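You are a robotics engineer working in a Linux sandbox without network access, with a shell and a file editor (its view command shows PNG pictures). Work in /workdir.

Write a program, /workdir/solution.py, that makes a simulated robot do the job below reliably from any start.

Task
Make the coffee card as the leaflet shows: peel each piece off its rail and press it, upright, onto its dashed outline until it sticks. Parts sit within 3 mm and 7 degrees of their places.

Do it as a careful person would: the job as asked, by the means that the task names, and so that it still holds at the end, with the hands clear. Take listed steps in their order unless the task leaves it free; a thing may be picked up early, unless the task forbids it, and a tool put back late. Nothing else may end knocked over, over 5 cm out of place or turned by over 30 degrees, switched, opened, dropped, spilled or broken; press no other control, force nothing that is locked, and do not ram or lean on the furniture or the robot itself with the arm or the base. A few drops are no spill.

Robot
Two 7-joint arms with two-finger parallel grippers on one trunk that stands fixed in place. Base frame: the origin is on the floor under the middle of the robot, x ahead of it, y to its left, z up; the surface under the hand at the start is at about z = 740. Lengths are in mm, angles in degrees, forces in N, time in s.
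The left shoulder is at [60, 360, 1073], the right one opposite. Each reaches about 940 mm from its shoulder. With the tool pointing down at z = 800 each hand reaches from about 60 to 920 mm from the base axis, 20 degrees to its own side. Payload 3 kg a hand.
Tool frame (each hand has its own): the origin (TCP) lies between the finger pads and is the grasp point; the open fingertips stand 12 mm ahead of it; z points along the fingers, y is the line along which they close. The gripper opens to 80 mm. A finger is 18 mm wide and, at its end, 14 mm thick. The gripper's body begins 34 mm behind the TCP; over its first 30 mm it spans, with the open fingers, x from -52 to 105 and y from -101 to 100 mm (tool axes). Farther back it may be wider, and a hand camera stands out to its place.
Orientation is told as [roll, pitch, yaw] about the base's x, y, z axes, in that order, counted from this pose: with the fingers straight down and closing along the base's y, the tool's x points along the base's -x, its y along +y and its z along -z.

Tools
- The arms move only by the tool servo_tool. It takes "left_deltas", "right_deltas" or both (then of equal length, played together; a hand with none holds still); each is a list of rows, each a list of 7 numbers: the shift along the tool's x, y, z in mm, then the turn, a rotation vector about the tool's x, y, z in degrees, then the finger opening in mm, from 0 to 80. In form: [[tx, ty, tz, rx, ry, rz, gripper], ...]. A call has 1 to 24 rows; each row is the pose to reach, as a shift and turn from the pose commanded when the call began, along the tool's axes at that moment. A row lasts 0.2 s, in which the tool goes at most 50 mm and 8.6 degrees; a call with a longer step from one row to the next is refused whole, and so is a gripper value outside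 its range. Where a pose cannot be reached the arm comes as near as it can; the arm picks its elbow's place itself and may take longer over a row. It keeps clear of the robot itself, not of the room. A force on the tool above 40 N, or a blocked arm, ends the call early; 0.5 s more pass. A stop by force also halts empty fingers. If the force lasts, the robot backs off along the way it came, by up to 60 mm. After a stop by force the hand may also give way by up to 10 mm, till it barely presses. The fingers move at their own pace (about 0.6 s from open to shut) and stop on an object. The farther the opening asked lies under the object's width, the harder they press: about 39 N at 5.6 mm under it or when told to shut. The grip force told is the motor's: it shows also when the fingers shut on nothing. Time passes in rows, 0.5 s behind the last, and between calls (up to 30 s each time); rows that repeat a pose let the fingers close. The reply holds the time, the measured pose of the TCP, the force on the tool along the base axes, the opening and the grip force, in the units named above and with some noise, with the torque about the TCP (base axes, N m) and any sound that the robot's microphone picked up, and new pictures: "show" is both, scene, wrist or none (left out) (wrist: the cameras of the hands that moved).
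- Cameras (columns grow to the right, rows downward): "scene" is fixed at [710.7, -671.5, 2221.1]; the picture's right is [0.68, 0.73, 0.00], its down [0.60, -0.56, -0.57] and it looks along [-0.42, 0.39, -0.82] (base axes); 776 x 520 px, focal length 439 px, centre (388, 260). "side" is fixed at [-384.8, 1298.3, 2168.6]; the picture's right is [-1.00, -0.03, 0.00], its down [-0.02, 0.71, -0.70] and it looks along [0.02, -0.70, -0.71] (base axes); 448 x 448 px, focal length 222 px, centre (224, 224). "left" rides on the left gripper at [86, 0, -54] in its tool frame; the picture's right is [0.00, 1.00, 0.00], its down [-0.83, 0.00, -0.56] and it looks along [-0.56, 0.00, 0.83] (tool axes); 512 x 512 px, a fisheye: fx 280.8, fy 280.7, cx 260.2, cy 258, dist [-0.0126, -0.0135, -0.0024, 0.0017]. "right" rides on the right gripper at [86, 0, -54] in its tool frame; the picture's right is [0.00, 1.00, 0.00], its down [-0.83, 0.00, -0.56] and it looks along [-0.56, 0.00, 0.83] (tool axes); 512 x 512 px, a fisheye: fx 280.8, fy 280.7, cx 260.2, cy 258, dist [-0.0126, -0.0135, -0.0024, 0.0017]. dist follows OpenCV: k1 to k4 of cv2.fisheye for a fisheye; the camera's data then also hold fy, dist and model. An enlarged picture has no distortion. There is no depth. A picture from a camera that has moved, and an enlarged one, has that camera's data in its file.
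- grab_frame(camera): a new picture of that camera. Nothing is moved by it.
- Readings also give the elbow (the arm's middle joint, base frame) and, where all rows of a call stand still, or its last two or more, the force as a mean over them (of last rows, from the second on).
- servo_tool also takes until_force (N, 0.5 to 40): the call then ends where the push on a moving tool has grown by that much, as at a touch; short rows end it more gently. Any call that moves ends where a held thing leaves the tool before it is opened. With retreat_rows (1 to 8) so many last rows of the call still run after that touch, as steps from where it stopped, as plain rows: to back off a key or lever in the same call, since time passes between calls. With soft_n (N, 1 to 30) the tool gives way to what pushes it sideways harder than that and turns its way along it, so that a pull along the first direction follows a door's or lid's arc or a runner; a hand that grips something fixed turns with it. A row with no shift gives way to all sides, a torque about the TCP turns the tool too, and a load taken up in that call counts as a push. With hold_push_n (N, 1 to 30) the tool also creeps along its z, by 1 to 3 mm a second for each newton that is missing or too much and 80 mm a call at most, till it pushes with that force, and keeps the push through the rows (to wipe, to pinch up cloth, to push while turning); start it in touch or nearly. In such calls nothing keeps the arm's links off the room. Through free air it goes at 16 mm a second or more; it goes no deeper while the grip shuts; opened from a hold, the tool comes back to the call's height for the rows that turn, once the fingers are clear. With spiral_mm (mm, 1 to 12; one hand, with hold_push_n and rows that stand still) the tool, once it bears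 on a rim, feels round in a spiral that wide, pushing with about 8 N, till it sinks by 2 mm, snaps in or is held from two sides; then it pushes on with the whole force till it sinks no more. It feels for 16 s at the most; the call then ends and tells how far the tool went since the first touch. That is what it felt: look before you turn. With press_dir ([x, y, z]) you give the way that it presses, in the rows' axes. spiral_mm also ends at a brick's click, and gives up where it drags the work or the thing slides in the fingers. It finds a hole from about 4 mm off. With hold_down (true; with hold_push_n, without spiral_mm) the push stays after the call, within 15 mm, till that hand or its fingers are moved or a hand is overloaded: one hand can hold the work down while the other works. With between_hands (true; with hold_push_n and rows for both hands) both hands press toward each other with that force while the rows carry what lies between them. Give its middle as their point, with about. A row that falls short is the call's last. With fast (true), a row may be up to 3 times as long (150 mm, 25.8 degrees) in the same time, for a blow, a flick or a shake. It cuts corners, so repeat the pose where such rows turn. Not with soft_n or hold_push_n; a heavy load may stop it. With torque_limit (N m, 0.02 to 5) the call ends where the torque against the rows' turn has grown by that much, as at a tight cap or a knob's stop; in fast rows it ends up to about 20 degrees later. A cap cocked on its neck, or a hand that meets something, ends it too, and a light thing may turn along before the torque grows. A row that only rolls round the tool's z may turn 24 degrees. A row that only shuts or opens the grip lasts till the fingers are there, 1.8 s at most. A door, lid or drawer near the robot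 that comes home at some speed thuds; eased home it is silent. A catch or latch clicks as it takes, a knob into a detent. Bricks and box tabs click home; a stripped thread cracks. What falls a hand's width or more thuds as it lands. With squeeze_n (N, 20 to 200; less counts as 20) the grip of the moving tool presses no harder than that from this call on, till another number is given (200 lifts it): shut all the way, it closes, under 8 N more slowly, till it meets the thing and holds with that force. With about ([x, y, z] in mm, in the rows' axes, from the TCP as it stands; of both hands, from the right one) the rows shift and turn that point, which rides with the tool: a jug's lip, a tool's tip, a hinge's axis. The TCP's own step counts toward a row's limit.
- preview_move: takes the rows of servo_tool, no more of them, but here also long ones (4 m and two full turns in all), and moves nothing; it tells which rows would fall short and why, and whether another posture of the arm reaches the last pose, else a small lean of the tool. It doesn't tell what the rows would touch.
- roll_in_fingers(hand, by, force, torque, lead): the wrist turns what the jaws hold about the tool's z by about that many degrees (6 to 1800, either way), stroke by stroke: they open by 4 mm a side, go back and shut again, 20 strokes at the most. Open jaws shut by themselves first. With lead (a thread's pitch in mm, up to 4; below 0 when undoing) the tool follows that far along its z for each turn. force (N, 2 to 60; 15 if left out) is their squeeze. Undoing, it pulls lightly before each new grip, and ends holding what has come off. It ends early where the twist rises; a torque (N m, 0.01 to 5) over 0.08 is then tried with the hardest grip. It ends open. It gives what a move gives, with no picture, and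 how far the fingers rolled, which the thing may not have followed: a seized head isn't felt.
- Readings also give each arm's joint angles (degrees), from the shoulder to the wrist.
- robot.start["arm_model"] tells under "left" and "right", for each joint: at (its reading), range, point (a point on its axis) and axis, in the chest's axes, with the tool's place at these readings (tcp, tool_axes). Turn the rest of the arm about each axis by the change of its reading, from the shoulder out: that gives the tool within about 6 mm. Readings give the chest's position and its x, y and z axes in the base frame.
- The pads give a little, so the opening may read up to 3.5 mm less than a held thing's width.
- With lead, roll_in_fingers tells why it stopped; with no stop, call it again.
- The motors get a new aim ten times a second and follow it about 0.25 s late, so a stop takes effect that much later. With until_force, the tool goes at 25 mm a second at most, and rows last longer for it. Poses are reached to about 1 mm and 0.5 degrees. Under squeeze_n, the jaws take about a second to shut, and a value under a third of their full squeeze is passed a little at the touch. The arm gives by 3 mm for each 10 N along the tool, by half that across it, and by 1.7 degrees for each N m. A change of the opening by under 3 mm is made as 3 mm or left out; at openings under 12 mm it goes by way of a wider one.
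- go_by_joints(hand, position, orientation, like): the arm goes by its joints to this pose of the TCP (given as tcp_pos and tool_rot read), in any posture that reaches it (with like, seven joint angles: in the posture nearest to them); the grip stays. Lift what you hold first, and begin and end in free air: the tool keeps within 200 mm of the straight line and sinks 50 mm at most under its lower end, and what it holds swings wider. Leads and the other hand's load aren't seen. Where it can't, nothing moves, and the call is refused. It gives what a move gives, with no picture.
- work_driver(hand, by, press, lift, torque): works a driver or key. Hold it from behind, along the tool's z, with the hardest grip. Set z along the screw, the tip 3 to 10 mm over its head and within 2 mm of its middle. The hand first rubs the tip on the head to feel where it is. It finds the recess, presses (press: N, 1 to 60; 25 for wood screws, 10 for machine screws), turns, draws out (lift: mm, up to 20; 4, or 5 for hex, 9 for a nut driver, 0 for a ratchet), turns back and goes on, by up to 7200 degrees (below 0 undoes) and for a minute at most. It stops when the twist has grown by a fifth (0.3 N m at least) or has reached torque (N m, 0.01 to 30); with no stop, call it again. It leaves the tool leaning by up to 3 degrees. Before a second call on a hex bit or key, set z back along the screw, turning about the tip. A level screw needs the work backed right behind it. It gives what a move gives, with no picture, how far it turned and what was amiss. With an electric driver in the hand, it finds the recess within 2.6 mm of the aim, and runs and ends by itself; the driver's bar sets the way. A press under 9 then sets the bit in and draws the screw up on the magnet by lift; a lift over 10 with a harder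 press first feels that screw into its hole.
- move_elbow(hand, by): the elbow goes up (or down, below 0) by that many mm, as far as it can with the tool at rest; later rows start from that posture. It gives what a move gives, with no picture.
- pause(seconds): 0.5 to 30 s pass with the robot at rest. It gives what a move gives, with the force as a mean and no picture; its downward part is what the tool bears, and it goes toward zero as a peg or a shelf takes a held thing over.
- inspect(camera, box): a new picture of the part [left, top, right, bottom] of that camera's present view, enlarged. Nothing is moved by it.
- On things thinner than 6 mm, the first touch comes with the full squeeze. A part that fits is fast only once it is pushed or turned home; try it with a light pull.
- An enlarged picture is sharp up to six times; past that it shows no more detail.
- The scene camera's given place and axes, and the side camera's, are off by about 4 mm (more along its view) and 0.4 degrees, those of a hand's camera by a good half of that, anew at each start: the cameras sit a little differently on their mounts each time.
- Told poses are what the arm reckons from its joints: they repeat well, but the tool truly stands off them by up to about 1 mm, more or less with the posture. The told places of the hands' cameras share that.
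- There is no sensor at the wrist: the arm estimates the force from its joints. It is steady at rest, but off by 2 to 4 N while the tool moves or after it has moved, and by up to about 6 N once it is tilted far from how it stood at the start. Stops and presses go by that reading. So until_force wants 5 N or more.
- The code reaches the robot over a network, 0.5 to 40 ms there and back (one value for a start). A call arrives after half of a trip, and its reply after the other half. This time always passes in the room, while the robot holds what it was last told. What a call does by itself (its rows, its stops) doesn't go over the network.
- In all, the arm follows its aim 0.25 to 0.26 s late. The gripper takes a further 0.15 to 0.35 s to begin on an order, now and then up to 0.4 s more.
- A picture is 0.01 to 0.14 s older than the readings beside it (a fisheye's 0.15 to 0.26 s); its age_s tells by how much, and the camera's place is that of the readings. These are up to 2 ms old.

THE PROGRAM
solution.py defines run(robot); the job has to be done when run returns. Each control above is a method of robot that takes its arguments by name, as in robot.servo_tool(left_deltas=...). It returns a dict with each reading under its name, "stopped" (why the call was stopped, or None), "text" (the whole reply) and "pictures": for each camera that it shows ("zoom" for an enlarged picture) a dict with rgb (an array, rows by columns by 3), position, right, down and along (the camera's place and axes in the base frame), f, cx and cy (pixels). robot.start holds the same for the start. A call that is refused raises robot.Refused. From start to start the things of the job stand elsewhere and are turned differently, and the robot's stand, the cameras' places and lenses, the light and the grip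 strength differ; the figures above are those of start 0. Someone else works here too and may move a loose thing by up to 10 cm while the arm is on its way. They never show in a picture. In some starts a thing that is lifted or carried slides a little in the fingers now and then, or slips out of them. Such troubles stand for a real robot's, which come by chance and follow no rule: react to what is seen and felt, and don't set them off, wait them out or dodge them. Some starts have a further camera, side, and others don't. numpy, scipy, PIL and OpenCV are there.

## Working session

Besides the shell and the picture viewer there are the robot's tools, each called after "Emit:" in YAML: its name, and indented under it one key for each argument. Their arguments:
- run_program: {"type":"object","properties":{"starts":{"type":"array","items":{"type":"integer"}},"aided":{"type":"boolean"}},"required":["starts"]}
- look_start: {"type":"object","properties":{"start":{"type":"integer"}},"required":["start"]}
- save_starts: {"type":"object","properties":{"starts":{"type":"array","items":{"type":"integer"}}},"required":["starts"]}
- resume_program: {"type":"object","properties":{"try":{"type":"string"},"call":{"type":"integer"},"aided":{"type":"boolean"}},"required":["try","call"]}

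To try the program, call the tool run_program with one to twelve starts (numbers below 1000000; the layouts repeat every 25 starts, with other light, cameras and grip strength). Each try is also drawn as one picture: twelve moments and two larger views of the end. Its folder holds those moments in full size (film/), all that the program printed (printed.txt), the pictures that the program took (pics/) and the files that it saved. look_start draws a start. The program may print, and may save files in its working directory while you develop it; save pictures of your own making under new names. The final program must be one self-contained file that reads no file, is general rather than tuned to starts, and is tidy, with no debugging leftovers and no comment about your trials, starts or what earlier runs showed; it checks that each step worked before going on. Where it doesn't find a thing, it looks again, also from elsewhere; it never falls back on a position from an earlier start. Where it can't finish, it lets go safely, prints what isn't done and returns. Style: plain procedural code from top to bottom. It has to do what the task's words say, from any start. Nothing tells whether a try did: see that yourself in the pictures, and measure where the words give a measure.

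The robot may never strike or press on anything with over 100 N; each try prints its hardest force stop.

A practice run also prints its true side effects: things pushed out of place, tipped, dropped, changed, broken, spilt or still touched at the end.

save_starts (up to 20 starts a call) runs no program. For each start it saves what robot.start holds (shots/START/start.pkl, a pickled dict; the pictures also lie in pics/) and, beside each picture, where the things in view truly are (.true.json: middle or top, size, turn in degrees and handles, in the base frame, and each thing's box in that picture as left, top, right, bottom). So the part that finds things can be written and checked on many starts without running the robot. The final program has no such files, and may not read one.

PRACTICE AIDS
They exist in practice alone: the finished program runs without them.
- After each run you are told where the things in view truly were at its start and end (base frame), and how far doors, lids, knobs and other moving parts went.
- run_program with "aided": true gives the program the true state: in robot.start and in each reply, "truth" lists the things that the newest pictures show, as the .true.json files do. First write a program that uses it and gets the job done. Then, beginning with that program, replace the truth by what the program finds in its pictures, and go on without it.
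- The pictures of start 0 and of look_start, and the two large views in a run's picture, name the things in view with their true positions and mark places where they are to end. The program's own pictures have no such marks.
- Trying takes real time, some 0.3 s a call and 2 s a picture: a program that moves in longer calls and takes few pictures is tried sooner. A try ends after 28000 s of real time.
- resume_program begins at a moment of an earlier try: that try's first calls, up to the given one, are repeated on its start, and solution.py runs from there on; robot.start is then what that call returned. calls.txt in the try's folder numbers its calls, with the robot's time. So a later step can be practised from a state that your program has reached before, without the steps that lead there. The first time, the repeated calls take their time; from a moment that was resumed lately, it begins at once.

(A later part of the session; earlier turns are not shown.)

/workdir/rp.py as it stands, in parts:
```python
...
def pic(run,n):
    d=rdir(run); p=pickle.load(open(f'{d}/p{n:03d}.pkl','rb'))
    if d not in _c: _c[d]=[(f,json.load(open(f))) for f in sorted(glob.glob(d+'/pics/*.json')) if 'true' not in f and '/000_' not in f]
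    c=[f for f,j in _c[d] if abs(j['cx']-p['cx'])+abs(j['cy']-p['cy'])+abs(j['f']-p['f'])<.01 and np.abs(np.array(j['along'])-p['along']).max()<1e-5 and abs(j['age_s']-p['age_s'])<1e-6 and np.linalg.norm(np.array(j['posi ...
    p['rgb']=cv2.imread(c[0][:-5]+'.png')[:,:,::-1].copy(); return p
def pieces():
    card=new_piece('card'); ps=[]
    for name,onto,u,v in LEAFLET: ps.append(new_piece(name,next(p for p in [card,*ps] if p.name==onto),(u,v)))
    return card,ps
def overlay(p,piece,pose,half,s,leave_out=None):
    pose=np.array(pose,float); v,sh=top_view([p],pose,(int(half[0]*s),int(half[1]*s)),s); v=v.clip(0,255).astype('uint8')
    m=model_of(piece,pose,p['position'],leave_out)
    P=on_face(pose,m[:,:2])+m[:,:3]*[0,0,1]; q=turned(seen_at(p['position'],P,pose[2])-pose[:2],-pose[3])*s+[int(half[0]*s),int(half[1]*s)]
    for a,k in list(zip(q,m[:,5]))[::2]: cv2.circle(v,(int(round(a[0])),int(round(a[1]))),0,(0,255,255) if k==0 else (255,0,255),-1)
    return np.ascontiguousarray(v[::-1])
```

```bash
cd /workdir && cut -c1-200 runs/017*/log.txt | head -210
```

```text
   0.0   calibrate ...
   0.0   calibrate => True [0.8] [3.34, 0.94, 0.26]
   0.0   calibrate ...
   0.0   calibrate => True [0.75] [0.46, 1.03, -0.08]
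   0.0   survey ...
   2.7          r 8 [459.8, -480.6, 1001.4, -0.0] err [-0.4, -0.7, 0.4, -0.0] F [-0.4, 0.6, 0.2] gap 80.0 0.0  
   4.8          l 8 [627.3, 14.4, 1060.4, -0.0] err [-0.6, -0.1, -0.6, -0.0] F [-1.4, -0.8, 1.0] gap 80.0 0.1  
   4.8     find card pic 7 n 1 [0.88] [680.08, 60.43, 753.33, -89.62] dz 1.33 guess [678.93, 59.06, 752.0, -89.65] t 0.7
   4.8     find white panel pic 7 n 5 [0.91, 0.55, 0.49, 0.46, 0.45, 0.43, 0.4] [583.56, 283.72, 763.33, -89.65] dz 2.33 guess [678.93, 59.06, 761.0, -89.65] t 2.5
   4.8     find tan panel pic 7 n 7 [0.89, 0.62, 0.55, 0.51, 0.48, 0.46, 0.45] [678.55, 285.12, 761.92, -89.52] dz 0.92 guess [678.93, 59.06, 761.0, -89.65] t 2.3
   4.8     find yellow cup pic 7 n 1 [0.67, 0.66, 0.65, 0.34, 0.3, 0.29, 0.28] [596.35, -218.11, 765.5, -89.57] dz 3.5 guess [678.93, 59.06, 762.0, -89.65] t 1.4
   4.8     find teal cup pic 7 n 1 [0.67, 0.66, 0.65, 0.34, 0.3, 0.29, 0.28] [596.35, -218.11, 765.5, -89.57] dz 3.5 guess [678.93, 59.06, 762.0, -89.65] t 1.4
   4.8     find red cup pic 7 n 1 [0.67, 0.66, 0.65, 0.34, 0.3, 0.29, 0.28] [596.35, -218.11, 765.5, -89.57] dz 3.5 guess [678.93, 59.06, 762.0, -89.65] t 1.4
   4.8     find banner pic 7 n 5 [0.84, 0.84, 0.65, 0.59, 0.51, 0.46, 0.42] [767.26, 239.34, 765.5, -89.65] dz 3.5 guess [678.93, 59.06, 762.0, -89.65] t 1.5
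   4.8     find oval pic 7 n 1 [0.73, 0.52, 0.38, 0.36, 0.36, 0.36, 0.34] [770.92, 334.51, 758.5, -89.78] dz -3.5 guess [678.93, 59.06, 762.0, -89.65] t 1.3
   4.8     find steam pic 7 n 3 [0.74, 0.73, 0.72, 0.38, 0.34, 0.34, 0.29, 0.29, 0.26] [680.84, -218.74, 765.5, -90.05] dz 3.5 guess [678.93, 59.06, 762.0, -89.65] t 1.4
   4.8     find heart pic 7 n 3 [0.7, 0.69, 0.68, 0.47, 0.43, 0.38, 0.38, 0.32, 0.29] [760.52, -217.27, 765.5, -89.21] dz 3.5 guess [678.93, 59.06, 762.0, -89.65] t 1.3
   4.8   survey => True S [678.93, 59.06, 751.0, -89.65] {'white panel': 1, 'tan panel': 1, 'yellow cup': 1, 'teal cup': 1, 'red cup': 1, 'banner': 1, 'oval': 1, 'steam': 3, 'heart': 3}
   4.8   choose ...
   4.8   choose => 
white panel l/0/0
   4.8   pick_up ...
  23.6          l 13 [583.8, 285.5, 783.8, -89.8] err [-0.0, 0.1, -0.2, -0.2] F [-0.7, 0.3, 0.4] gap 61.9 0.0  
  23.6     find white panel pic 8 n 1 [0.88] [584.51, 284.41, 762.73, -89.63] dz 3.73 guess [583.81, 285.45, 759.0, -89.65] t 1.4
  25.9          l 2 [584.9, 282.6, 770.5, -89.8] err [0.3, -0.2, -0.5, -0.2] F [0.7, 0.6, 1.3] gap 61.9 0.0  
  26.9          l 2 [584.6, 282.8, 763.1, -89.8] err [0.0, 0.0, 0.1, -0.2] F [-0.3, 0.0, 0.6] gap 61.9 0.1  
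  30.3          l 16 [585.1, 282.9, 751.1, -89.8] err [0.5, 0.1, 6.1, -0.2] F [1.0, 0.5, 0.1] gap 61.9 0.2 stopped in row 15 (left hand): TOUCH 
  31.3          l 2 [584.3, 282.8, 757.8, -89.8] err [-0.3, -0.1, -0.6, -0.2] F [0.2, 0.6, -0.3] gap 61.9 0.0  
  32.2          l 2 [584.3, 282.9, 757.9, -89.8] err [-0.3, 0.0, -0.5, -0.2] F [0.2, 0.4, -0.3] gap 58.0 0.0  
  33.6          l 2 [584.5, 282.8, 757.9, -89.8] err [-0.1, -0.1, -0.5, -0.2] F [0.1, 0.6, -0.3] gap 55.1 17.7  
  35.0          l 4 [584.3, 283.0, 762.9, -89.8] err [-0.3, 0.1, -0.2, -0.2] F [-0.5, -0.1, 1.4] gap 55.1 17.2  
  36.1          l 3 [584.2, 282.8, 783.9, -89.7] err [-0.4, -0.1, -0.2, -0.1] F [-1.0, 0.5, -1.3] gap 55.1 17.5  
  36.1   pick_up => [-0.06, 0.08, 3.2, 0.17] mat 751.1 
  36.1   lay_down ...
  38.9          l 11 [649.4, 59.9, 775.8, -89.7] err [-0.6, -0.5, -0.1, 0.1] F [-0.5, 1.4, 0.4] gap 55.1 17.5  
  38.9     find white panel pic 9 n 1 [0.85] [649.05, 61.26, 779.92, -89.55] dz 0.92 guess [649.51, 59.94, 779.0, -89.53] t 1.0
  38.9     find card pic 9 n 1 [0.81] [679.8, 59.65, 751.67, -89.62] dz -0.43 guess [680.56, 60.6, 752.1, -89.62] t 0.6
  41.4          l 2 [649.1, 59.1, 765.3, -89.7] err [-0.5, -0.6, -0.8, 0.1] F [-0.5, 0.2, 0.3] gap 55.1 17.2  
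  42.5          l 3 [649.1, 59.0, 755.7, -89.7] err [-0.5, -0.7, 0.1, 0.1] F [1.4, 0.1, 0.5] gap 55.1 16.9  
  43.9          l 4 [649.0, 59.1, 752.0, -89.8] err [-0.6, -0.6, 0.2, -0.0] F [1.2, 0.9, 0.9] gap 55.1 17.0  
  45.2          l 2 [648.9, 59.1, 752.0, -89.8] err [-0.7, -0.6, 0.2, -0.0] F [1.1, 0.6, 0.6] gap 62.1 0.0  
  46.9          l 6 [649.3, 59.1, 784.0, -89.7] err [-0.3, -0.6, -0.1, 0.1] F [-0.3, 0.5, 0.4] gap 62.1 0.1  
  46.9   lay_down => True 
  46.9   check_place ...
  46.9     find card pic 10 n 1 [0.77] [679.3, 59.61, 752.71, -89.62] dz 0.61 guess [680.56, 60.6, 752.1, -89.62] t 0.5
  46.9     find white panel pic 10 n 1 [0.88] [648.84, 60.54, 754.85, -89.6] dz 0.75 guess [648.81, 58.9, 754.1, -89.62] t 0.8
  46.9   check_place => [648.85, 59.91, 754.1, -89.6] -1.0,0.0,0.0
  46.9   press ...
  50.0          l 2 [649.2, 59.0, 783.9, -89.8] err [-0.4, -0.7, -0.2, -0.0] F [0.0, 0.3, 0.1] gap 0.0 29.8  
  51.0          l 2 [648.6, 59.8, 763.9, -89.7] err [-0.2, -0.1, -0.2, -0.1] F [-1.1, 0.0, 0.7] gap 0.0 29.5  
  52.3          l 4 [648.6, 60.2, 756.8, -89.8] err [-0.2, 0.3, -0.3, -0.2] F [-0.9, -0.1, 2.0] gap 0.0 29.4  
  54.2          l 9 [648.6, 60.2, 753.9, -89.8] err [-0.3, 0.3, 6.8, -0.2] F [-0.2, 0.2, 2.3] gap 0.0 29.2 stopped in row 7 (left hand): TOUCH 
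  56.9          l 11 [648.7, 60.2, 753.8, -89.7] err [1.3, -0.5, 6.4, -0.1] F [-1.7, 2.6, 13.2] gap 0.0 29.9  
  58.0          l 3 [648.7, 60.2, 753.9, -89.7] err [-0.1, 0.3, 0.0, -0.1] F [-0.2, 0.3, 2.9] gap 0.0 29.3  
  59.2          l 3 [648.9, 59.8, 763.6, -89.8] err [0.1, -0.1, -0.3, -0.2] F [-0.2, -0.5, -0.2] gap 0.0 29.1  
  60.3          l 3 [648.2, 113.9, 764.4, -89.8] err [-0.2, -1.1, 0.3, -0.2] F [-0.3, -0.5, 0.5] gap 0.0 29.7  
  61.6          l 4 [647.8, 115.0, 756.8, -89.8] err [-0.6, 0.1, -0.3, -0.2] F [-0.2, 0.2, 2.3] gap 0.0 29.0  
  63.5          l 9 [648.6, 114.5, 753.7, -89.8] err [0.1, -0.4, 6.6, -0.2] F [0.9, -0.1, 1.7] gap 0.0 29.3 stopped in row 7 (left hand): TOUCH 
  66.3          l 11 [648.3, 114.7, 753.5, -89.8] err [1.3, -0.9, 6.3, -0.2] F [2.3, -0.2, 12.2] gap 0.0 29.4  
  68.2          l 7 [648.4, 114.7, 753.4, -89.8] err [1.9, -1.1, 8.2, -0.2] F [0.6, 0.5, 16.2] gap 0.0 29.2  
  69.5          l 4 [648.3, 114.7, 753.7, -89.7] err [-0.1, -0.2, 0.0, -0.1] F [1.1, -0.1, 2.4] gap 0.0 29.3  
  70.7          l 3 [647.9, 114.6, 763.4, -89.8] err [-0.6, -0.3, -0.3, -0.2] F [0.5, -0.4, 0.6] gap 0.0 29.2  
  72.4          l 6 [649.4, 5.4, 764.0, -89.7] err [0.2, 0.5, -0.1, -0.1] F [0.1, 0.7, 0.5] gap 0.0 29.3  
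  73.8          l 4 [649.1, 4.7, 757.0, -89.7] err [-0.1, -0.2, -0.1, -0.1] F [-0.3, -0.1, 1.1] gap 0.0 29.5  
  75.3          l 9 [649.3, 5.0, 753.7, -89.8] err [0.1, 0.1, 6.6, -0.2] F [0.3, 0.3, 2.4] gap 0.0 29.4 stopped in row 5 (left hand): TOUCH 
  78.0          l 11 [649.5, 4.9, 753.6, -89.7] err [1.6, -0.9, 6.4, -0.1] F [-0.9, 2.6, 12.9] gap 0.0 29.3  
  79.2          l 3 [649.3, 5.0, 753.7, -89.8] err [0.1, 0.1, 0.0, -0.2] F [0.4, 0.4, 2.8] gap 0.0 30.0  
  80.3          l 3 [648.9, 4.7, 763.4, -89.8] err [-0.3, -0.2, -0.3, -0.2] F [0.6, 1.4, 0.2] gap 0.0 29.8  
  80.3   press => True P
  82.1          l 6 [648.3, 59.8, 779.3, -89.9] err [-0.5, -0.1, 0.2, -0.3] F [0.7, -0.5, 1.8] gap 65.7 0.1  
  82.1   check_place ...
  82.1     find card pic 11 n 1 [0.78] [678.94, 59.92, 752.94, -89.68] dz 0.84 guess [680.56, 60.6, 752.1, -89.62] t 0.5
  82.1     find white panel pic 11 n 1 [0.88] [648.47, 60.96, 755.08, -89.67] dz 0.98 guess [648.45, 59.01, 754.1, -89.68] t 0.8
  82.1   check_place => [648.49, 60.09, 754.1, -89.67] -1.1,0.0,0.0
  82.1   choose ...
  82.1   choose => 
tan panel l/0/0
  82.1   pick_up ...
  85.5          l 7 [679.0, 285.6, 784.0, -89.6] err [0.1, -0.2, -0.1, -0.1] F [-1.3, 0.3, 0.3] gap 61.8 0.0  
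  85.5     find tan panel pic 12 n 1 [0.82] [679.03, 283.51, 762.05, -89.65] dz 2.95 guess [678.88, 285.8, 759.1, -89.52] t 1.4
  87.9          l 2 [678.8, 282.4, 771.2, -89.6] err [-0.3, -0.2, 0.1, 0.0] F [-0.2, 1.4, 1.4] gap 61.8 0.0  
  88.8          l 2 [678.8, 282.3, 763.4, -89.6] err [-0.3, -0.3, 0.3, 0.0] F [-0.5, 0.7, 0.5] gap 61.8 0.1  
  92.2          l 16 [679.1, 282.1, 751.0, -89.6] err [0.0, -0.5, 5.9, 0.0] F [-1.2, 0.1, 2.1] gap 61.8 0.1 stopped in row 14 (left hand): TOUCH 
  93.1          l 2 [679.3, 282.0, 758.4, -89.6] err [0.2, -0.5, 0.1, 0.0] F [-1.6, 0.0, 0.8] gap 61.8 0.0  
  94.0          l 2 [679.2, 282.0, 758.3, -89.6] err [0.1, -0.5, 0.0, 0.0] F [-1.7, 0.0, 0.9] gap 57.8 0.1  
  95.5          l 2 [679.3, 282.0, 758.4, -89.6] err [0.2, -0.5, 0.1, 0.0] F [-1.5, 0.2, 0.9] gap 55.1 17.7  
  96.8          l 4 [679.0, 281.9, 763.1, -89.5] err [-0.1, -0.6, 0.1, 0.1] F [-0.7, 0.0, 0.4] gap 55.1 17.7  
  98.0          l 3 [678.6, 282.1, 783.8, -89.5] err [-0.5, -0.4, -0.2, 0.1] F [-0.6, 0.5, 0.2] gap 55.1 17.8  
  98.0   pick_up => [-0.5, -0.23, 2.6, -0.05] mat 751.0 
  98.0   lay_down ...
 100.5          l 10 [711.1, 59.2, 776.0, -89.6] err [-0.2, -1.1, -0.4, -0.0] F [0.4, 1.5, 0.3] gap 55.1 17.6  
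 100.5     find tan panel pic 13 n 1 [0.78] [710.81, 61.33, 779.69, -89.64] dz 1.09 guess [710.86, 59.72, 778.6, -89.65] t 0.9
 100.5     find card pic 13 n 1 [0.86] [678.81, 59.31, 752.91, -89.77] dz 0.91 guess [680.56, 60.6, 752.0, -89.62] t 0.6
 103.0          l 2 [709.3, 58.0, 765.6, -89.6] err [-0.3, 0.2, -0.4, 0.1] F [0.4, 1.7, 0.2] gap 55.1 17.6  
 104.2          l 3 [709.7, 57.5, 755.7, -89.6] err [0.1, -0.3, 0.2, 0.1] F [-0.5, 1.5, 0.6] gap 55.1 17.5  
 105.5          l 4 [710.0, 57.4, 753.6, -89.6] err [0.4, -0.4, 1.9, 0.1] F [-0.5, 1.1, 3.7] gap 55.1 18.1  
 106.8          l 2 [710.2, 57.2, 753.6, -89.6] err [0.7, -0.6, 1.9, 0.1] F [1.1, 1.2, 5.0] gap 62.1 0.7  
 108.6          l 6 [710.1, 57.6, 783.9, -89.6] err [0.5, -0.2, -0.1, 0.1] F [-1.4, -0.3, 0.2] gap 62.1 0.1  
 108.6   lay_down => True 
 108.6   check_place ...
 108.6     find card pic 14 n 1 [0.79] [678.61, 59.97, 752.6, -89.57] dz 0.6 guess [680.56, 60.6, 752.0, -89.62] t 0.6
 108.6     find tan panel pic 14 n 1 [0.83] [709.28, 60.03, 754.57, -89.62] dz 0.57 guess [709.11, 59.72, 754.0, -89.57] t 0.8
 108.6   check_place => [709.29, 59.56, 754.0, -89.62] 0.2,0.2,-0.0
 108.6   press ...
 111.8          l 2 [710.1, 57.6, 783.7, -89.6] err [0.5, -0.2, -0.3, 0.1] F [-1.2, -0.4, 0.2] gap 0.0 30.0  
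 112.7          l 2 [708.6, 59.4, 763.5, -89.6] err [-0.7, -0.1, -0.5, 0.0] F [0.7, 0.8, 1.3] gap 0.0 30.4  
 114.0          l 4 [709.4, 58.8, 756.9, -89.6] err [0.1, -0.7, -0.1, 0.0] F [-0.3, 0.3, 0.9] gap 0.0 30.3  
 116.1          l 9 [709.6, 59.0, 753.9, -89.6] err [0.3, -0.6, 6.9, 0.0] F [-0.4, 1.1, 0.6] gap 0.0 29.6 stopped in row 8 (left hand): TOUCH 
 118.9          l 11 [709.3, 59.1, 753.8, -89.6] err [1.5, -1.2, 6.4, 0.0] F [-0.4, -0.2, 10.0] gap 0.0 29.9  
 120.8          l 7 [709.3, 59.1, 753.8, -89.6] err [1.9, -1.4, 8.4, 0.0] F [-0.8, 1.6, 13.5] gap 0.0 30.1  
 122.1          l 4 [709.2, 59.2, 753.9, -89.6] err [-0.1, -0.4, -0.0, 0.0] F [-0.3, 0.8, 1.3] gap 0.0 30.5  
 123.3          l 3 [708.9, 59.5, 764.1, -89.6] err [-0.4, -0.1, 0.2, 0.0] F [-0.9, 0.7, -1.0] gap 0.0 30.3  
 124.4          l 3 [708.5, 113.5, 763.9, -89.6] err [-0.4, -1.1, -0.1, 0.0] F [-0.6, -1.3, -1.2] gap 0.0 30.2  
 125.8          l 4 [708.7, 114.0, 756.8, -89.6] err [-0.2, -0.5, -0.2, 0.0] F [-0.7, -0.2, 1.0] gap 0.0 30.0  
 127.7          l 9 [709.1, 114.2, 753.7, -89.6] err [0.2, -0.4, 6.7, 0.0] F [-0.6, 1.0, 0.4] gap 0.0 30.7 stopped in row 7 (left hand): TOUCH 
 130.4          l 11 [708.7, 114.4, 753.5, -89.6] err [1.3, -0.7, 6.3, 0.0] F [-1.5, 2.8, 10.9] gap 0.0 30.8  
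 132.3          l 7 [708.8, 114.4, 753.5, -89.6] err [1.9, -0.9, 8.3, 0.0] F [-0.7, 1.7, 13.7] gap 0.0 29.8  
 133.7          l 4 [708.7, 114.4, 753.7, -89.6] err [-0.2, -0.2, -0.0, 0.0] F [0.1, 1.0, 1.0] gap 0.0 30.6  
 134.8          l 3 [708.2, 114.6, 763.0, -89.6] err [-0.7, 0.1, -0.7, 0.0] F [-0.9, -0.7, 0.8] gap 0.0 30.1  
 136.6          l 6 [709.5, 5.4, 763.9, -89.5] err [-0.2, 0.9, -0.1, 0.1] F [0.0, 1.8, 1.2] gap 0.0 30.1  
 137.9          l 4 [710.2, 4.3, 756.6, -89.6] err [0.5, -0.2, -0.4, 0.0] F [-0.5, 1.5, 0.5] gap 0.0 30.8  
 140.0          l 9 [709.9, 3.8, 753.7, -89.6] err [0.2, -0.7, 6.7, 0.0] F [-0.3, 1.3, -0.1] gap 0.0 30.5 stopped in row 8 (left hand): TOUCH 
 142.7          l 11 [709.6, 3.9, 753.6, -89.6] err [1.3, -1.5, 6.4, 0.0] F [-0.3, 0.5, 8.8] gap 0.0 30.7  
 144.7          l 7 [709.7, 3.9, 753.6, -89.5] err [1.9, -1.7, 8.4, 0.1] F [-2.0, 1.6, 12.7] gap 0.0 30.2  
 146.0          l 4 [709.5, 3.9, 753.7, -89.6] err [-0.2, -0.7, -0.0, 0.0] F [-0.1, 1.2, 0.7] gap 0.0 30.0  
 147.1          l 3 [709.4, 4.2, 763.5, -89.6] err [-0.3, -0.4, -0.2, 0.0] F [-0.4, -0.3, 0.4] gap 0.0 30.4  
 147.1   press => True P
 148.9          l 6 [709.0, 59.0, 778.8, -89.6] err [-0.3, -0.5, -0.2, 0.0] F [-0.1, 0.8, -0.5] gap 66.3 0.1  
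 148.9   check_place ...
 148.9     find card pic 15 n 1 [0.81] [678.53, 59.65, 753.0, -89.58] dz 1.0 guess [680.56, 60.6, 752.0, -89.62] t 0.6
 148.9     find tan panel pic 15 n 1 [0.83] [709.27, 59.72, 755.06, -89.66] dz 1.06 guess [709.06, 59.0, 754.0, -89.58] t 0.9
 148.9   check_place => [709.3, 58.78, 754.0, -89.66] 0.2,0.2,-0.1
 148.9   choose ...
 148.9   choose => 
yellow cup r/180/0
 148.9   pick_up ...
 154.0          l 15 [459.6, 480.1, 1000.7, -0.1] err [-0.2, -0.0, -0.3, -0.1] F [-0.4, -0.7, 1.1] gap 66.3 0.1  
 157.2          r 13 [595.3, -109.6, 784.2, 90.4] err [-0.9, 0.4, 0.2, 0.0] F [0.3, -0.4, -1.5] gap 33.6 0.0  
 157.2     find yellow cup pic 16 n 1 [0.55] [594.37, -110.17, 763.56, -89.68] dz 3.56 guess [596.19, -110.0, 760.0, -89.61] t 0.2
 158.4          r 2 [593.7, -108.3, 772.1, 90.3] err [-0.6, 0.4, 0.1, -0.0] F [-1.7, -1.7, 1.2] gap 33.6 0.1  
 159.3          r 2 [593.7, -108.5, 764.2, 90.3] err [-0.6, 0.2, 0.2, -0.0] F [1.7, -0.2, -0.3] gap 33.6 0.1  
 162.8          r 16 [593.9, -108.7, 750.8, 90.3] err [-0.4, 0.0, 5.8, -0.0] F [0.6, -1.0, 1.2] gap 33.6 0.1 stopped in row 14 (right hand): TOUCH 
 163.7          r 2 [593.7, -108.6, 758.0, 90.3] err [-0.6, -0.1, -0.1, -0.0] F [-0.3, -0.4, -0.8] gap 33.6 0.0  
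 165.1          r 2 [593.7, -108.6, 758.0, 90.3] err [-0.6, -0.1, -0.1, -0.0] F [-0.1, -0.4, -0.8] gap 29.6 0.1  
 166.6          r 2 [593.9, -108.6, 758.0, 90.3] err [-0.4, -0.1, -0.1, -0.0] F [0.0, -0.8, 0.3] gap 26.8 18.0  
 167.9          r 4 [593.6, -108.6, 763.3, 90.3] err [-0.7, -0.1, 0.5, -0.0] F [-0.4, -1.4, 0.7] gap 26.8 17.6  
 169.0          r 3 [594.0, -108.6, 783.2, 90.3] err [-0.3, -0.1, -0.6, -0.0] F [1.5, -0.5, -0.4] gap 26.8 17.6  
 169.0   pick_up => [0.08, -0.42, 3.8, -179.98] mat 750.8 
 169.0   lay_down ...
 170.8          r 6 [654.6, -3.8, 778.1, 90.3] err [-1.0, -0.5, 0.1, -0.1] F [-0.5, 0.8, -1.5] gap 26.8 17.6  
 170.8     find yellow cup pic 17 n 0 [0.44] [654.22, -5.08, 783.35, -89.77] dz 1.45 guess [655.02, -3.67, 781.9, -89.68] t 0.1
 170.8     find white panel pic 17 n 1 [0.77] [647.09, 62.04, 754.1, -89.73] dz 0.3 guess [650.1, 61.48, 753.8, -89.61] t 0.3
 172.2          r 2 [651.8, -2.9, 768.1, 90.3] err [-0.6, -0.4, 0.3, 0.1] F [-0.8, -1.5, -1.5] gap 26.8 18.0  
 173.3          r 3 [652.3, -2.7, 757.5, 90.3] err [-0.2, -0.2, 0.2, 0.1] F [-0.1, 1.0, -0.4] gap 26.8 16.8  
 174.7          r 4 [652.0, -2.4, 753.7, 90.3] err [-0.5, 0.1, 0.2, 0.1] F [-1.5, 1.1, 1.3] gap 26.8 17.8  
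 176.0          r 2 [652.0, -2.4, 753.8, 90.3] err [-0.5, 0.1, 0.3, 0.1] F [-1.4, 1.1, 0.8] gap 33.8 0.1  
 177.6          r 5 [651.6, -2.5, 783.6, 90.3] err [-0.9, -0.0, -0.2, 0.1] F [0.4, -0.5, 1.6] gap 33.8 0.0  
 177.6   lay_down => True 
 177.6   check_place ...
 177.6     find white panel pic 18 n 1 [0.76] [647.21, 62.13, 754.32, -89.78] dz 0.52 guess [650.1, 61.48, 753.8, -89.61] t 0.3
 177.6     find yellow cup pic 18 n 0 [0.45] [652.07, -3.81, 758.28, -89.78] dz 1.48 guess [652.96, -2.09, 756.8, -89.78] t 0.1
 177.6   check_place => None UNSEEN
 177.6   survey ...
 181.2          r 13 [658.3, 59.1, 1060.7, 0.1] err [-0.6, 0.1, -0.1, 0.1] F [0.5, 1.2, -1.0] gap 33.8 0.2  
 181.2     find card pic 25 n 1 [0.81] [677.19, 60.0, 752.53, -89.68] dz 0.73 guess [678.06, 57.97, 751.8, -90.0] t 0.8
 181.2     find yellow cup pic 25 n 1 [0.65, 0.65, 0.54, 0.28, 0.28, 0.23, 0.22] [593.6, -164.54, 765.3, -89.89] dz 3.5 guess [678.06, 57.97, 761.8, -90.0] t 1.5
 181.2     find teal cup pic 25 n 1 [0.65, 0.65, 0.54, 0.28, 0.28, 0.23, 0.22] [593.6, -164.54, 765.3, -89.89] dz 3.5 guess [678.06, 57.97, 761.8, -90.0] t 1.5
 181.2     find red cup pic 25 n 1 [0.65, 0.65, 0.54, 0.28, 0.28, 0.23, 0.22] [593.6, -164.54, 765.3, -89.89] dz 3.5 guess [678.06, 57.97, 761.8, -90.0] t 1.5
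 181.2     find banner pic 25 n 4 [0.81, 0.81, 0.81, 0.62, 0.49, 0.38, 0.32] [766.04, 238.59, 764.56, -90.0] dz 2.76 guess [678.06, 57.97, 761.8, -90.0] t 1.6
 181.2     find oval pic 25 n 1 [0.7, 0.42, 0.41, 0.37, 0.37, 0.36, 0.36] [768.28, 331.58, 759.22, -89.77] dz -2.58 guess [678.06, 57.97, 761.8, -90.0] t 1.4
 181.2     find steam pic 25 n 3 [0.7, 0.7, 0.65, 0.32, 0.31, 0.29, 0.25, 0.22, 0.22] [678.3, -219.99, 765.3, -89.97] dz 3.5 guess [678.06, 57.97, 761.8, -90.0] t 1.5
 181.2     find heart pic 25 n 3 [0.68, 0.68, 0.66, 0.42, 0.37, 0.33, 0.28, 0.27, 0.22] [757.71, -163.78, 765.3, -90.06] dz 3.5 guess [678.06, 57.97, 761.8, -90.0] t 1.4
 181.2   survey => True S [678.06, 57.97, 750.8, -90.0] {'white panel': 0, 'tan panel': 0, 'yellow cup': 1, 'teal cup': 1, 'red cup': 1, 'banner': 1, 'oval': 1, 'steam': 3, 'heart': 3}
 181.2   choose ...
 181.2   choose => 
yellow cup r/180/0
 181.2   pick_up ...
 195.9          r 13 [649.7, -3.7, 783.6, 90.5] err [-1.2, -0.0, -0.2, 0.0] F [0.4, 0.1, 0.5] gap 33.8 0.1  
 195.9     find yellow cup pic 26 n 1 [0.45] [651.85, -4.19, 758.01, -89.75] dz -1.79 guess [650.85, -3.67, 759.8, -89.51] t 0.1
 197.0          r 2 [650.4, -2.2, 765.1, 90.4] err [-1.5, 0.0, -0.7, 0.1] F [-0.8, -2.1, -1.0] gap 33.8 0.1  
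 198.0          r 2 [650.7, -2.3, 758.1, 90.4] err [-1.2, -0.1, 0.3, 0.1] F [0.5, -3.2, -0.7] gap 33.8 0.1  
 199.9          r 11 [651.2, -2.1, 753.6, 90.4] err [-0.7, 0.1, 8.8, 0.1] F [0.0, -1.1, 0.3] gap 33.8 0.0 stopped in row 7 (right hand): TOUCH 
 200.6          r 1 [651.4, -3.6, 753.6, 90.4] err [-0.5, -0.7, -0.2, 0.1] F [0.7, -0.1, -0.6] gap 33.8 0.1  
 202.1          r 2 [650.5, -2.7, 753.6, 90.4] err [-1.4, 0.2, -0.2, 0.1] F [1.1, -0.6, -1.2] gap 29.8 0.1  
 203.5          r 2 [650.5, -2.6, 753.6, 90.4] err [-1.4, 0.3, -0.2, 0.1] F [1.0, -0.5, -1.3] gap 26.8 17.5  
 204.6          r 3 [651.1, -2.1, 757.6, 90.4] err [-0.8, 0.8, 0.0, 0.1] F [1.1, -0.3, -0.6] gap 26.8 17.7  
 206.0          r 4 [651.1, -3.3, 783.5, 90.4] err [-0.8, -0.4, -0.3, 0.1] F [0.7, -0.7, -1.4] gap 26.8 17.7  
 206.0   pick_up => [-0.34, -1.38, 3.0, 179.85] mat 750.8 
 206.0   lay_down ...
 206.9          r 2 [650.4, -4.1, 778.9, 90.4] err [-1.0, -0.7, 0.1, -0.1] F [0.7, -1.0, 0.9] gap 26.8 17.3  
 206.9     find yellow cup pic 27 n 0 [0.43] [650.28, -5.68, 783.19, -89.2] dz 1.29 guess [651.76, -4.41, 781.9, -89.75] t 0.1
 206.9     find white panel pic 27 n 1 [0.76] [646.98, 61.56, 754.18, -89.73] dz 0.38 guess [646.93, 60.92, 753.8, -89.67] t 0.3
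 208.3          r 2 [650.4, -2.4, 768.0, 90.4] err [-1.0, 0.0, 0.2, -0.0] F [-0.6, -0.4, -2.1] gap 26.8 17.3  
 209.4          r 3 [650.5, -2.4, 757.3, 90.4] err [-0.9, 0.0, -0.0, -0.0] F [-1.1, 0.1, -0.3] gap 26.8 17.7  
 210.8          r 4 [650.3, -2.3, 753.7, 90.4] err [-1.1, 0.1, 0.2, -0.0] F [0.5, 0.0, -0.1] gap 26.8 17.6  
 212.1          r 2 [650.3, -2.3, 753.7, 90.4] err [-1.1, 0.1, 0.2, -0.0] F [0.6, 0.1, -0.6] gap 33.8 0.1  
 213.7          r 5 [650.8, -2.9, 783.8, 90.4] err [-0.6, -0.5, -0.0, -0.0] F [-1.4, -0.8, -1.2] gap 33.8 0.0  
 213.7   lay_down => True 
 213.7   check_place ...
 213.7     find white panel pic 28 n 1 [0.74] [646.99, 61.44, 754.54, -89.72] dz 0.74 guess [646.93, 60.92, 753.8, -89.67] t 0.3
 213.7     find yellow cup pic 28 n 0 [0.44] [650.04, -4.18, 758.42, -89.13] dz 1.62 guess [652.81, -2.58, 756.8, -89.72] t 0.1
 213.7   check_place => None UNSEEN
 213.7   survey ...
 217.2          r 13 [656.6, 57.9, 1060.8, -0.0] err [-1.5, -0.0, -0.0, -0.0] F [-0.5, -0.7, -1.0] gap 33.8 0.0  
 217.2     find card pic 35 n 1 [0.83] [676.95, 59.41, 752.89, -89.78] dz 1.09 guess [676.66, 57.07, 751.8, -90.0] t 0.7
 217.2     find yellow cup pic 35 n 1 [0.66, 0.65, 0.55, 0.28, 0.28, 0.22, 0.21] [593.63, -219.19, 765.3, -89.77] dz 3.5 guess [676.66, 57.07, 761.8, -90.0] t 1.5
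 217.2     find teal cup pic 35 n 1 [0.66, 0.65, 0.55, 0.28, 0.28, 0.22, 0.21] [593.63, -219.19, 765.3, -89.77] dz 3.5 guess [676.66, 57.07, 761.8, -90.0] t 1.5
 217.2     find red cup pic 35 n 1 [0.66, 0.65, 0.55, 0.28, 0.28, 0.22, 0.21] [593.63, -219.19, 765.3, -89.77] dz 3.5 guess [676.66, 57.07, 761.8, -90.0] t 1.5
 217.2     find banner pic 35 n 5 [0.83, 0.83, 0.63, 0.57, 0.48, 0.46, 0.45] [767.15, 239.9, 761.8, -90.0] dz 0.0 guess [676.66, 57.07, 761.8, -90.0] t 1.7
 217.2     find oval pic 35 n 1 [0.71, 0.41, 0.41, 0.4, 0.37, 0.37, 0.37] [768.25, 331.96, 758.76, -89.76] dz -3.04 guess [676.66, 57.07, 761.8, -90.0] t 1.4
```

View /workdir/runs/017_start0/film.png

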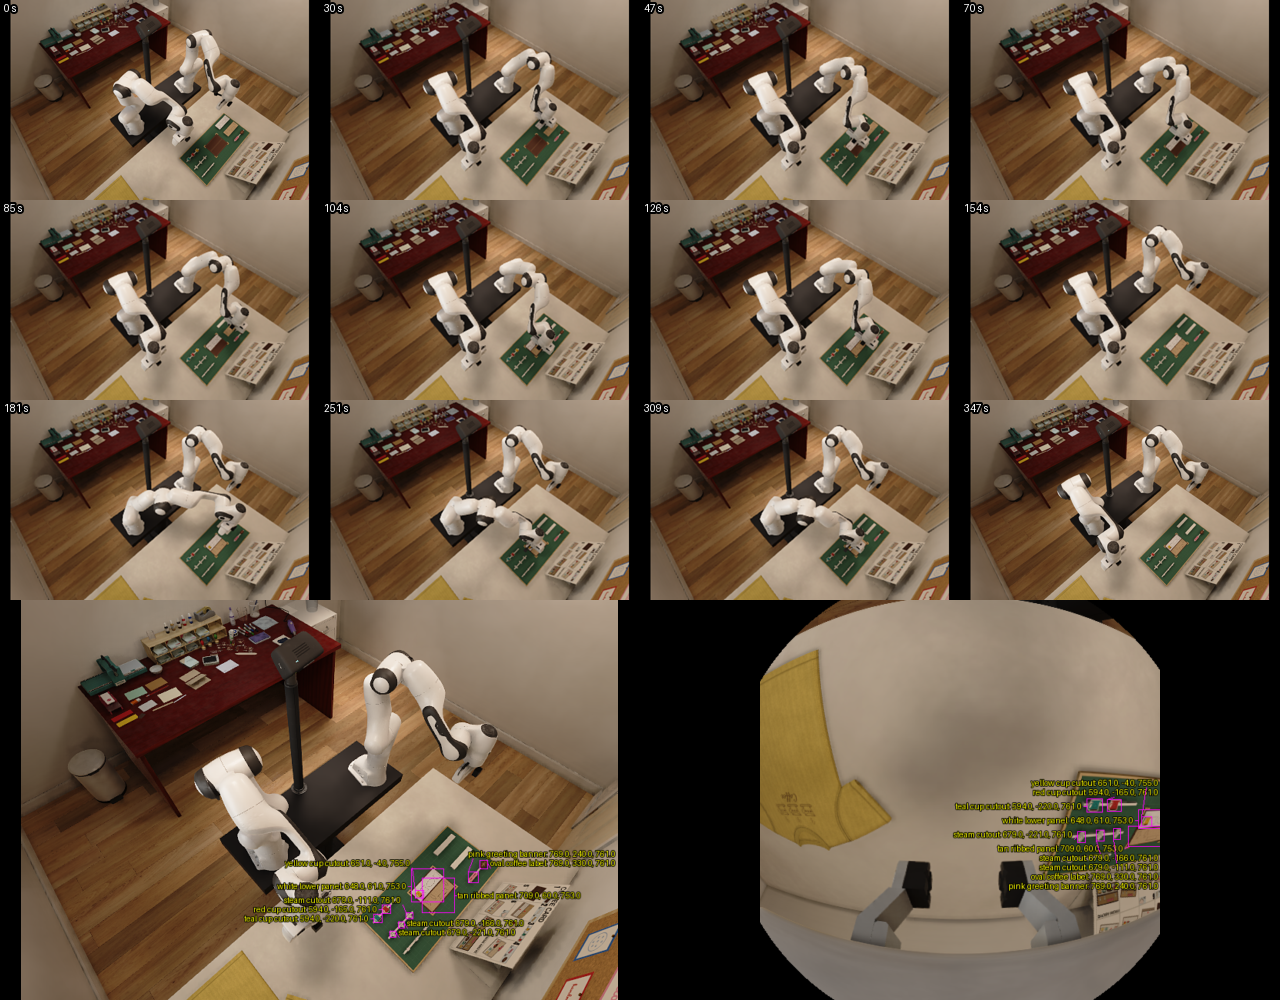

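```bash
cd /workdir && cat > t16.py <<'E'
from rp import *
card,ps=pieces()
cup=ps[2]
ims=[]
for n,pose in ((16,[594.37,-110.17,763.56,-89.68]),(17,[654.22,-5.08,783.35,-89.77]),(18,[652.07,-3.81,758.28,-89.78])):
    p=pic('017',n)
    ims.append(overlay(p,cup,pose,(22,22),14))
    ims.append(cv2.resize(p['rgb'],(617,617)))
cv2.imwrite('my/a.png',np.vstack([np.hstack(ims[0::2]),np.hstack(ims[1::2])])[:,:,::-1])
E
python3 t16.py; cat dev.py | head -40
```

```text
import json,glob,cv2,numpy as np
from lib import project
def load(run,n):
    d=glob.glob(f'runs/{run}*')[0]
    f=glob.glob(f'{d}/pics/{n:03d}_*.png')[0]
    p=json.load(open(f[:-4]+'.json'))
    for k in ('position','right','down','along','dist'):
        if k in p: p[k]=np.array(p[k])
    p['rgb']=cv2.imread(f)[:,:,::-1].copy(); return p
def rect(pic,c,half,s):
    u=np.arange(-half[0]*s,half[0]*s+1)/s; v=-np.arange(-half[1]*s,half[1]*s+1)/s
    U,V=np.meshgrid(u,v)
    P=np.stack([c[0]+V,c[1]-U,c[2]+0*U],-1).reshape(-1,3)
    uv=project(pic,P).astype('float32').reshape(*U.shape,2)
    return cv2.remap(pic['rgb'],uv[...,0],uv[...,1],cv2.INTER_CUBIC)
def grid(im,half,s,step=5):
    im=im.copy()
    for a in range(-half[0]//step*step,half[0]+1,step):
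        x=int((a+half[0])*s); cv2.line(im,(x,0),(x,8),(0,255,255)); cv2.putText(im,str(a),(x-8,20),0,0.35,(0,255,255))
    for a in range(-half[1]//step*step,half[1]+1,step):
        y=int((half[1]-a)*s); cv2.line(im,(0,y),(8,y),(0,255,255)); cv2.putText(im,str(a),(10,y+4),0,0.35,(0,255,255))
    return im
def sheet(ims,W=1500,name='my/a.png'):
    rows=[];cur=[];w=0
    for i in ims:
        if w+i.shape[1]>W and cur: rows.append(cur);cur=[];w=0
        cur.append(i);w+=i.shape[1]+2
    rows.append(cur); H=sum(max(i.shape[0] for i in r)+2 for r in rows)
    out=np.zeros((H,max(sum(i.shape[1]+2 for i in r) for r in rows),3),'uint8');y=0
    for r in rows:
        x=0
        for i in r: out[y:y+i.shape[0],x:x+i.shape[1]]=i; x+=i.shape[1]+2
        y+=max(i.shape[0] for i in r)+2
    cv2.imwrite(name,out[:,:,::-1])
```

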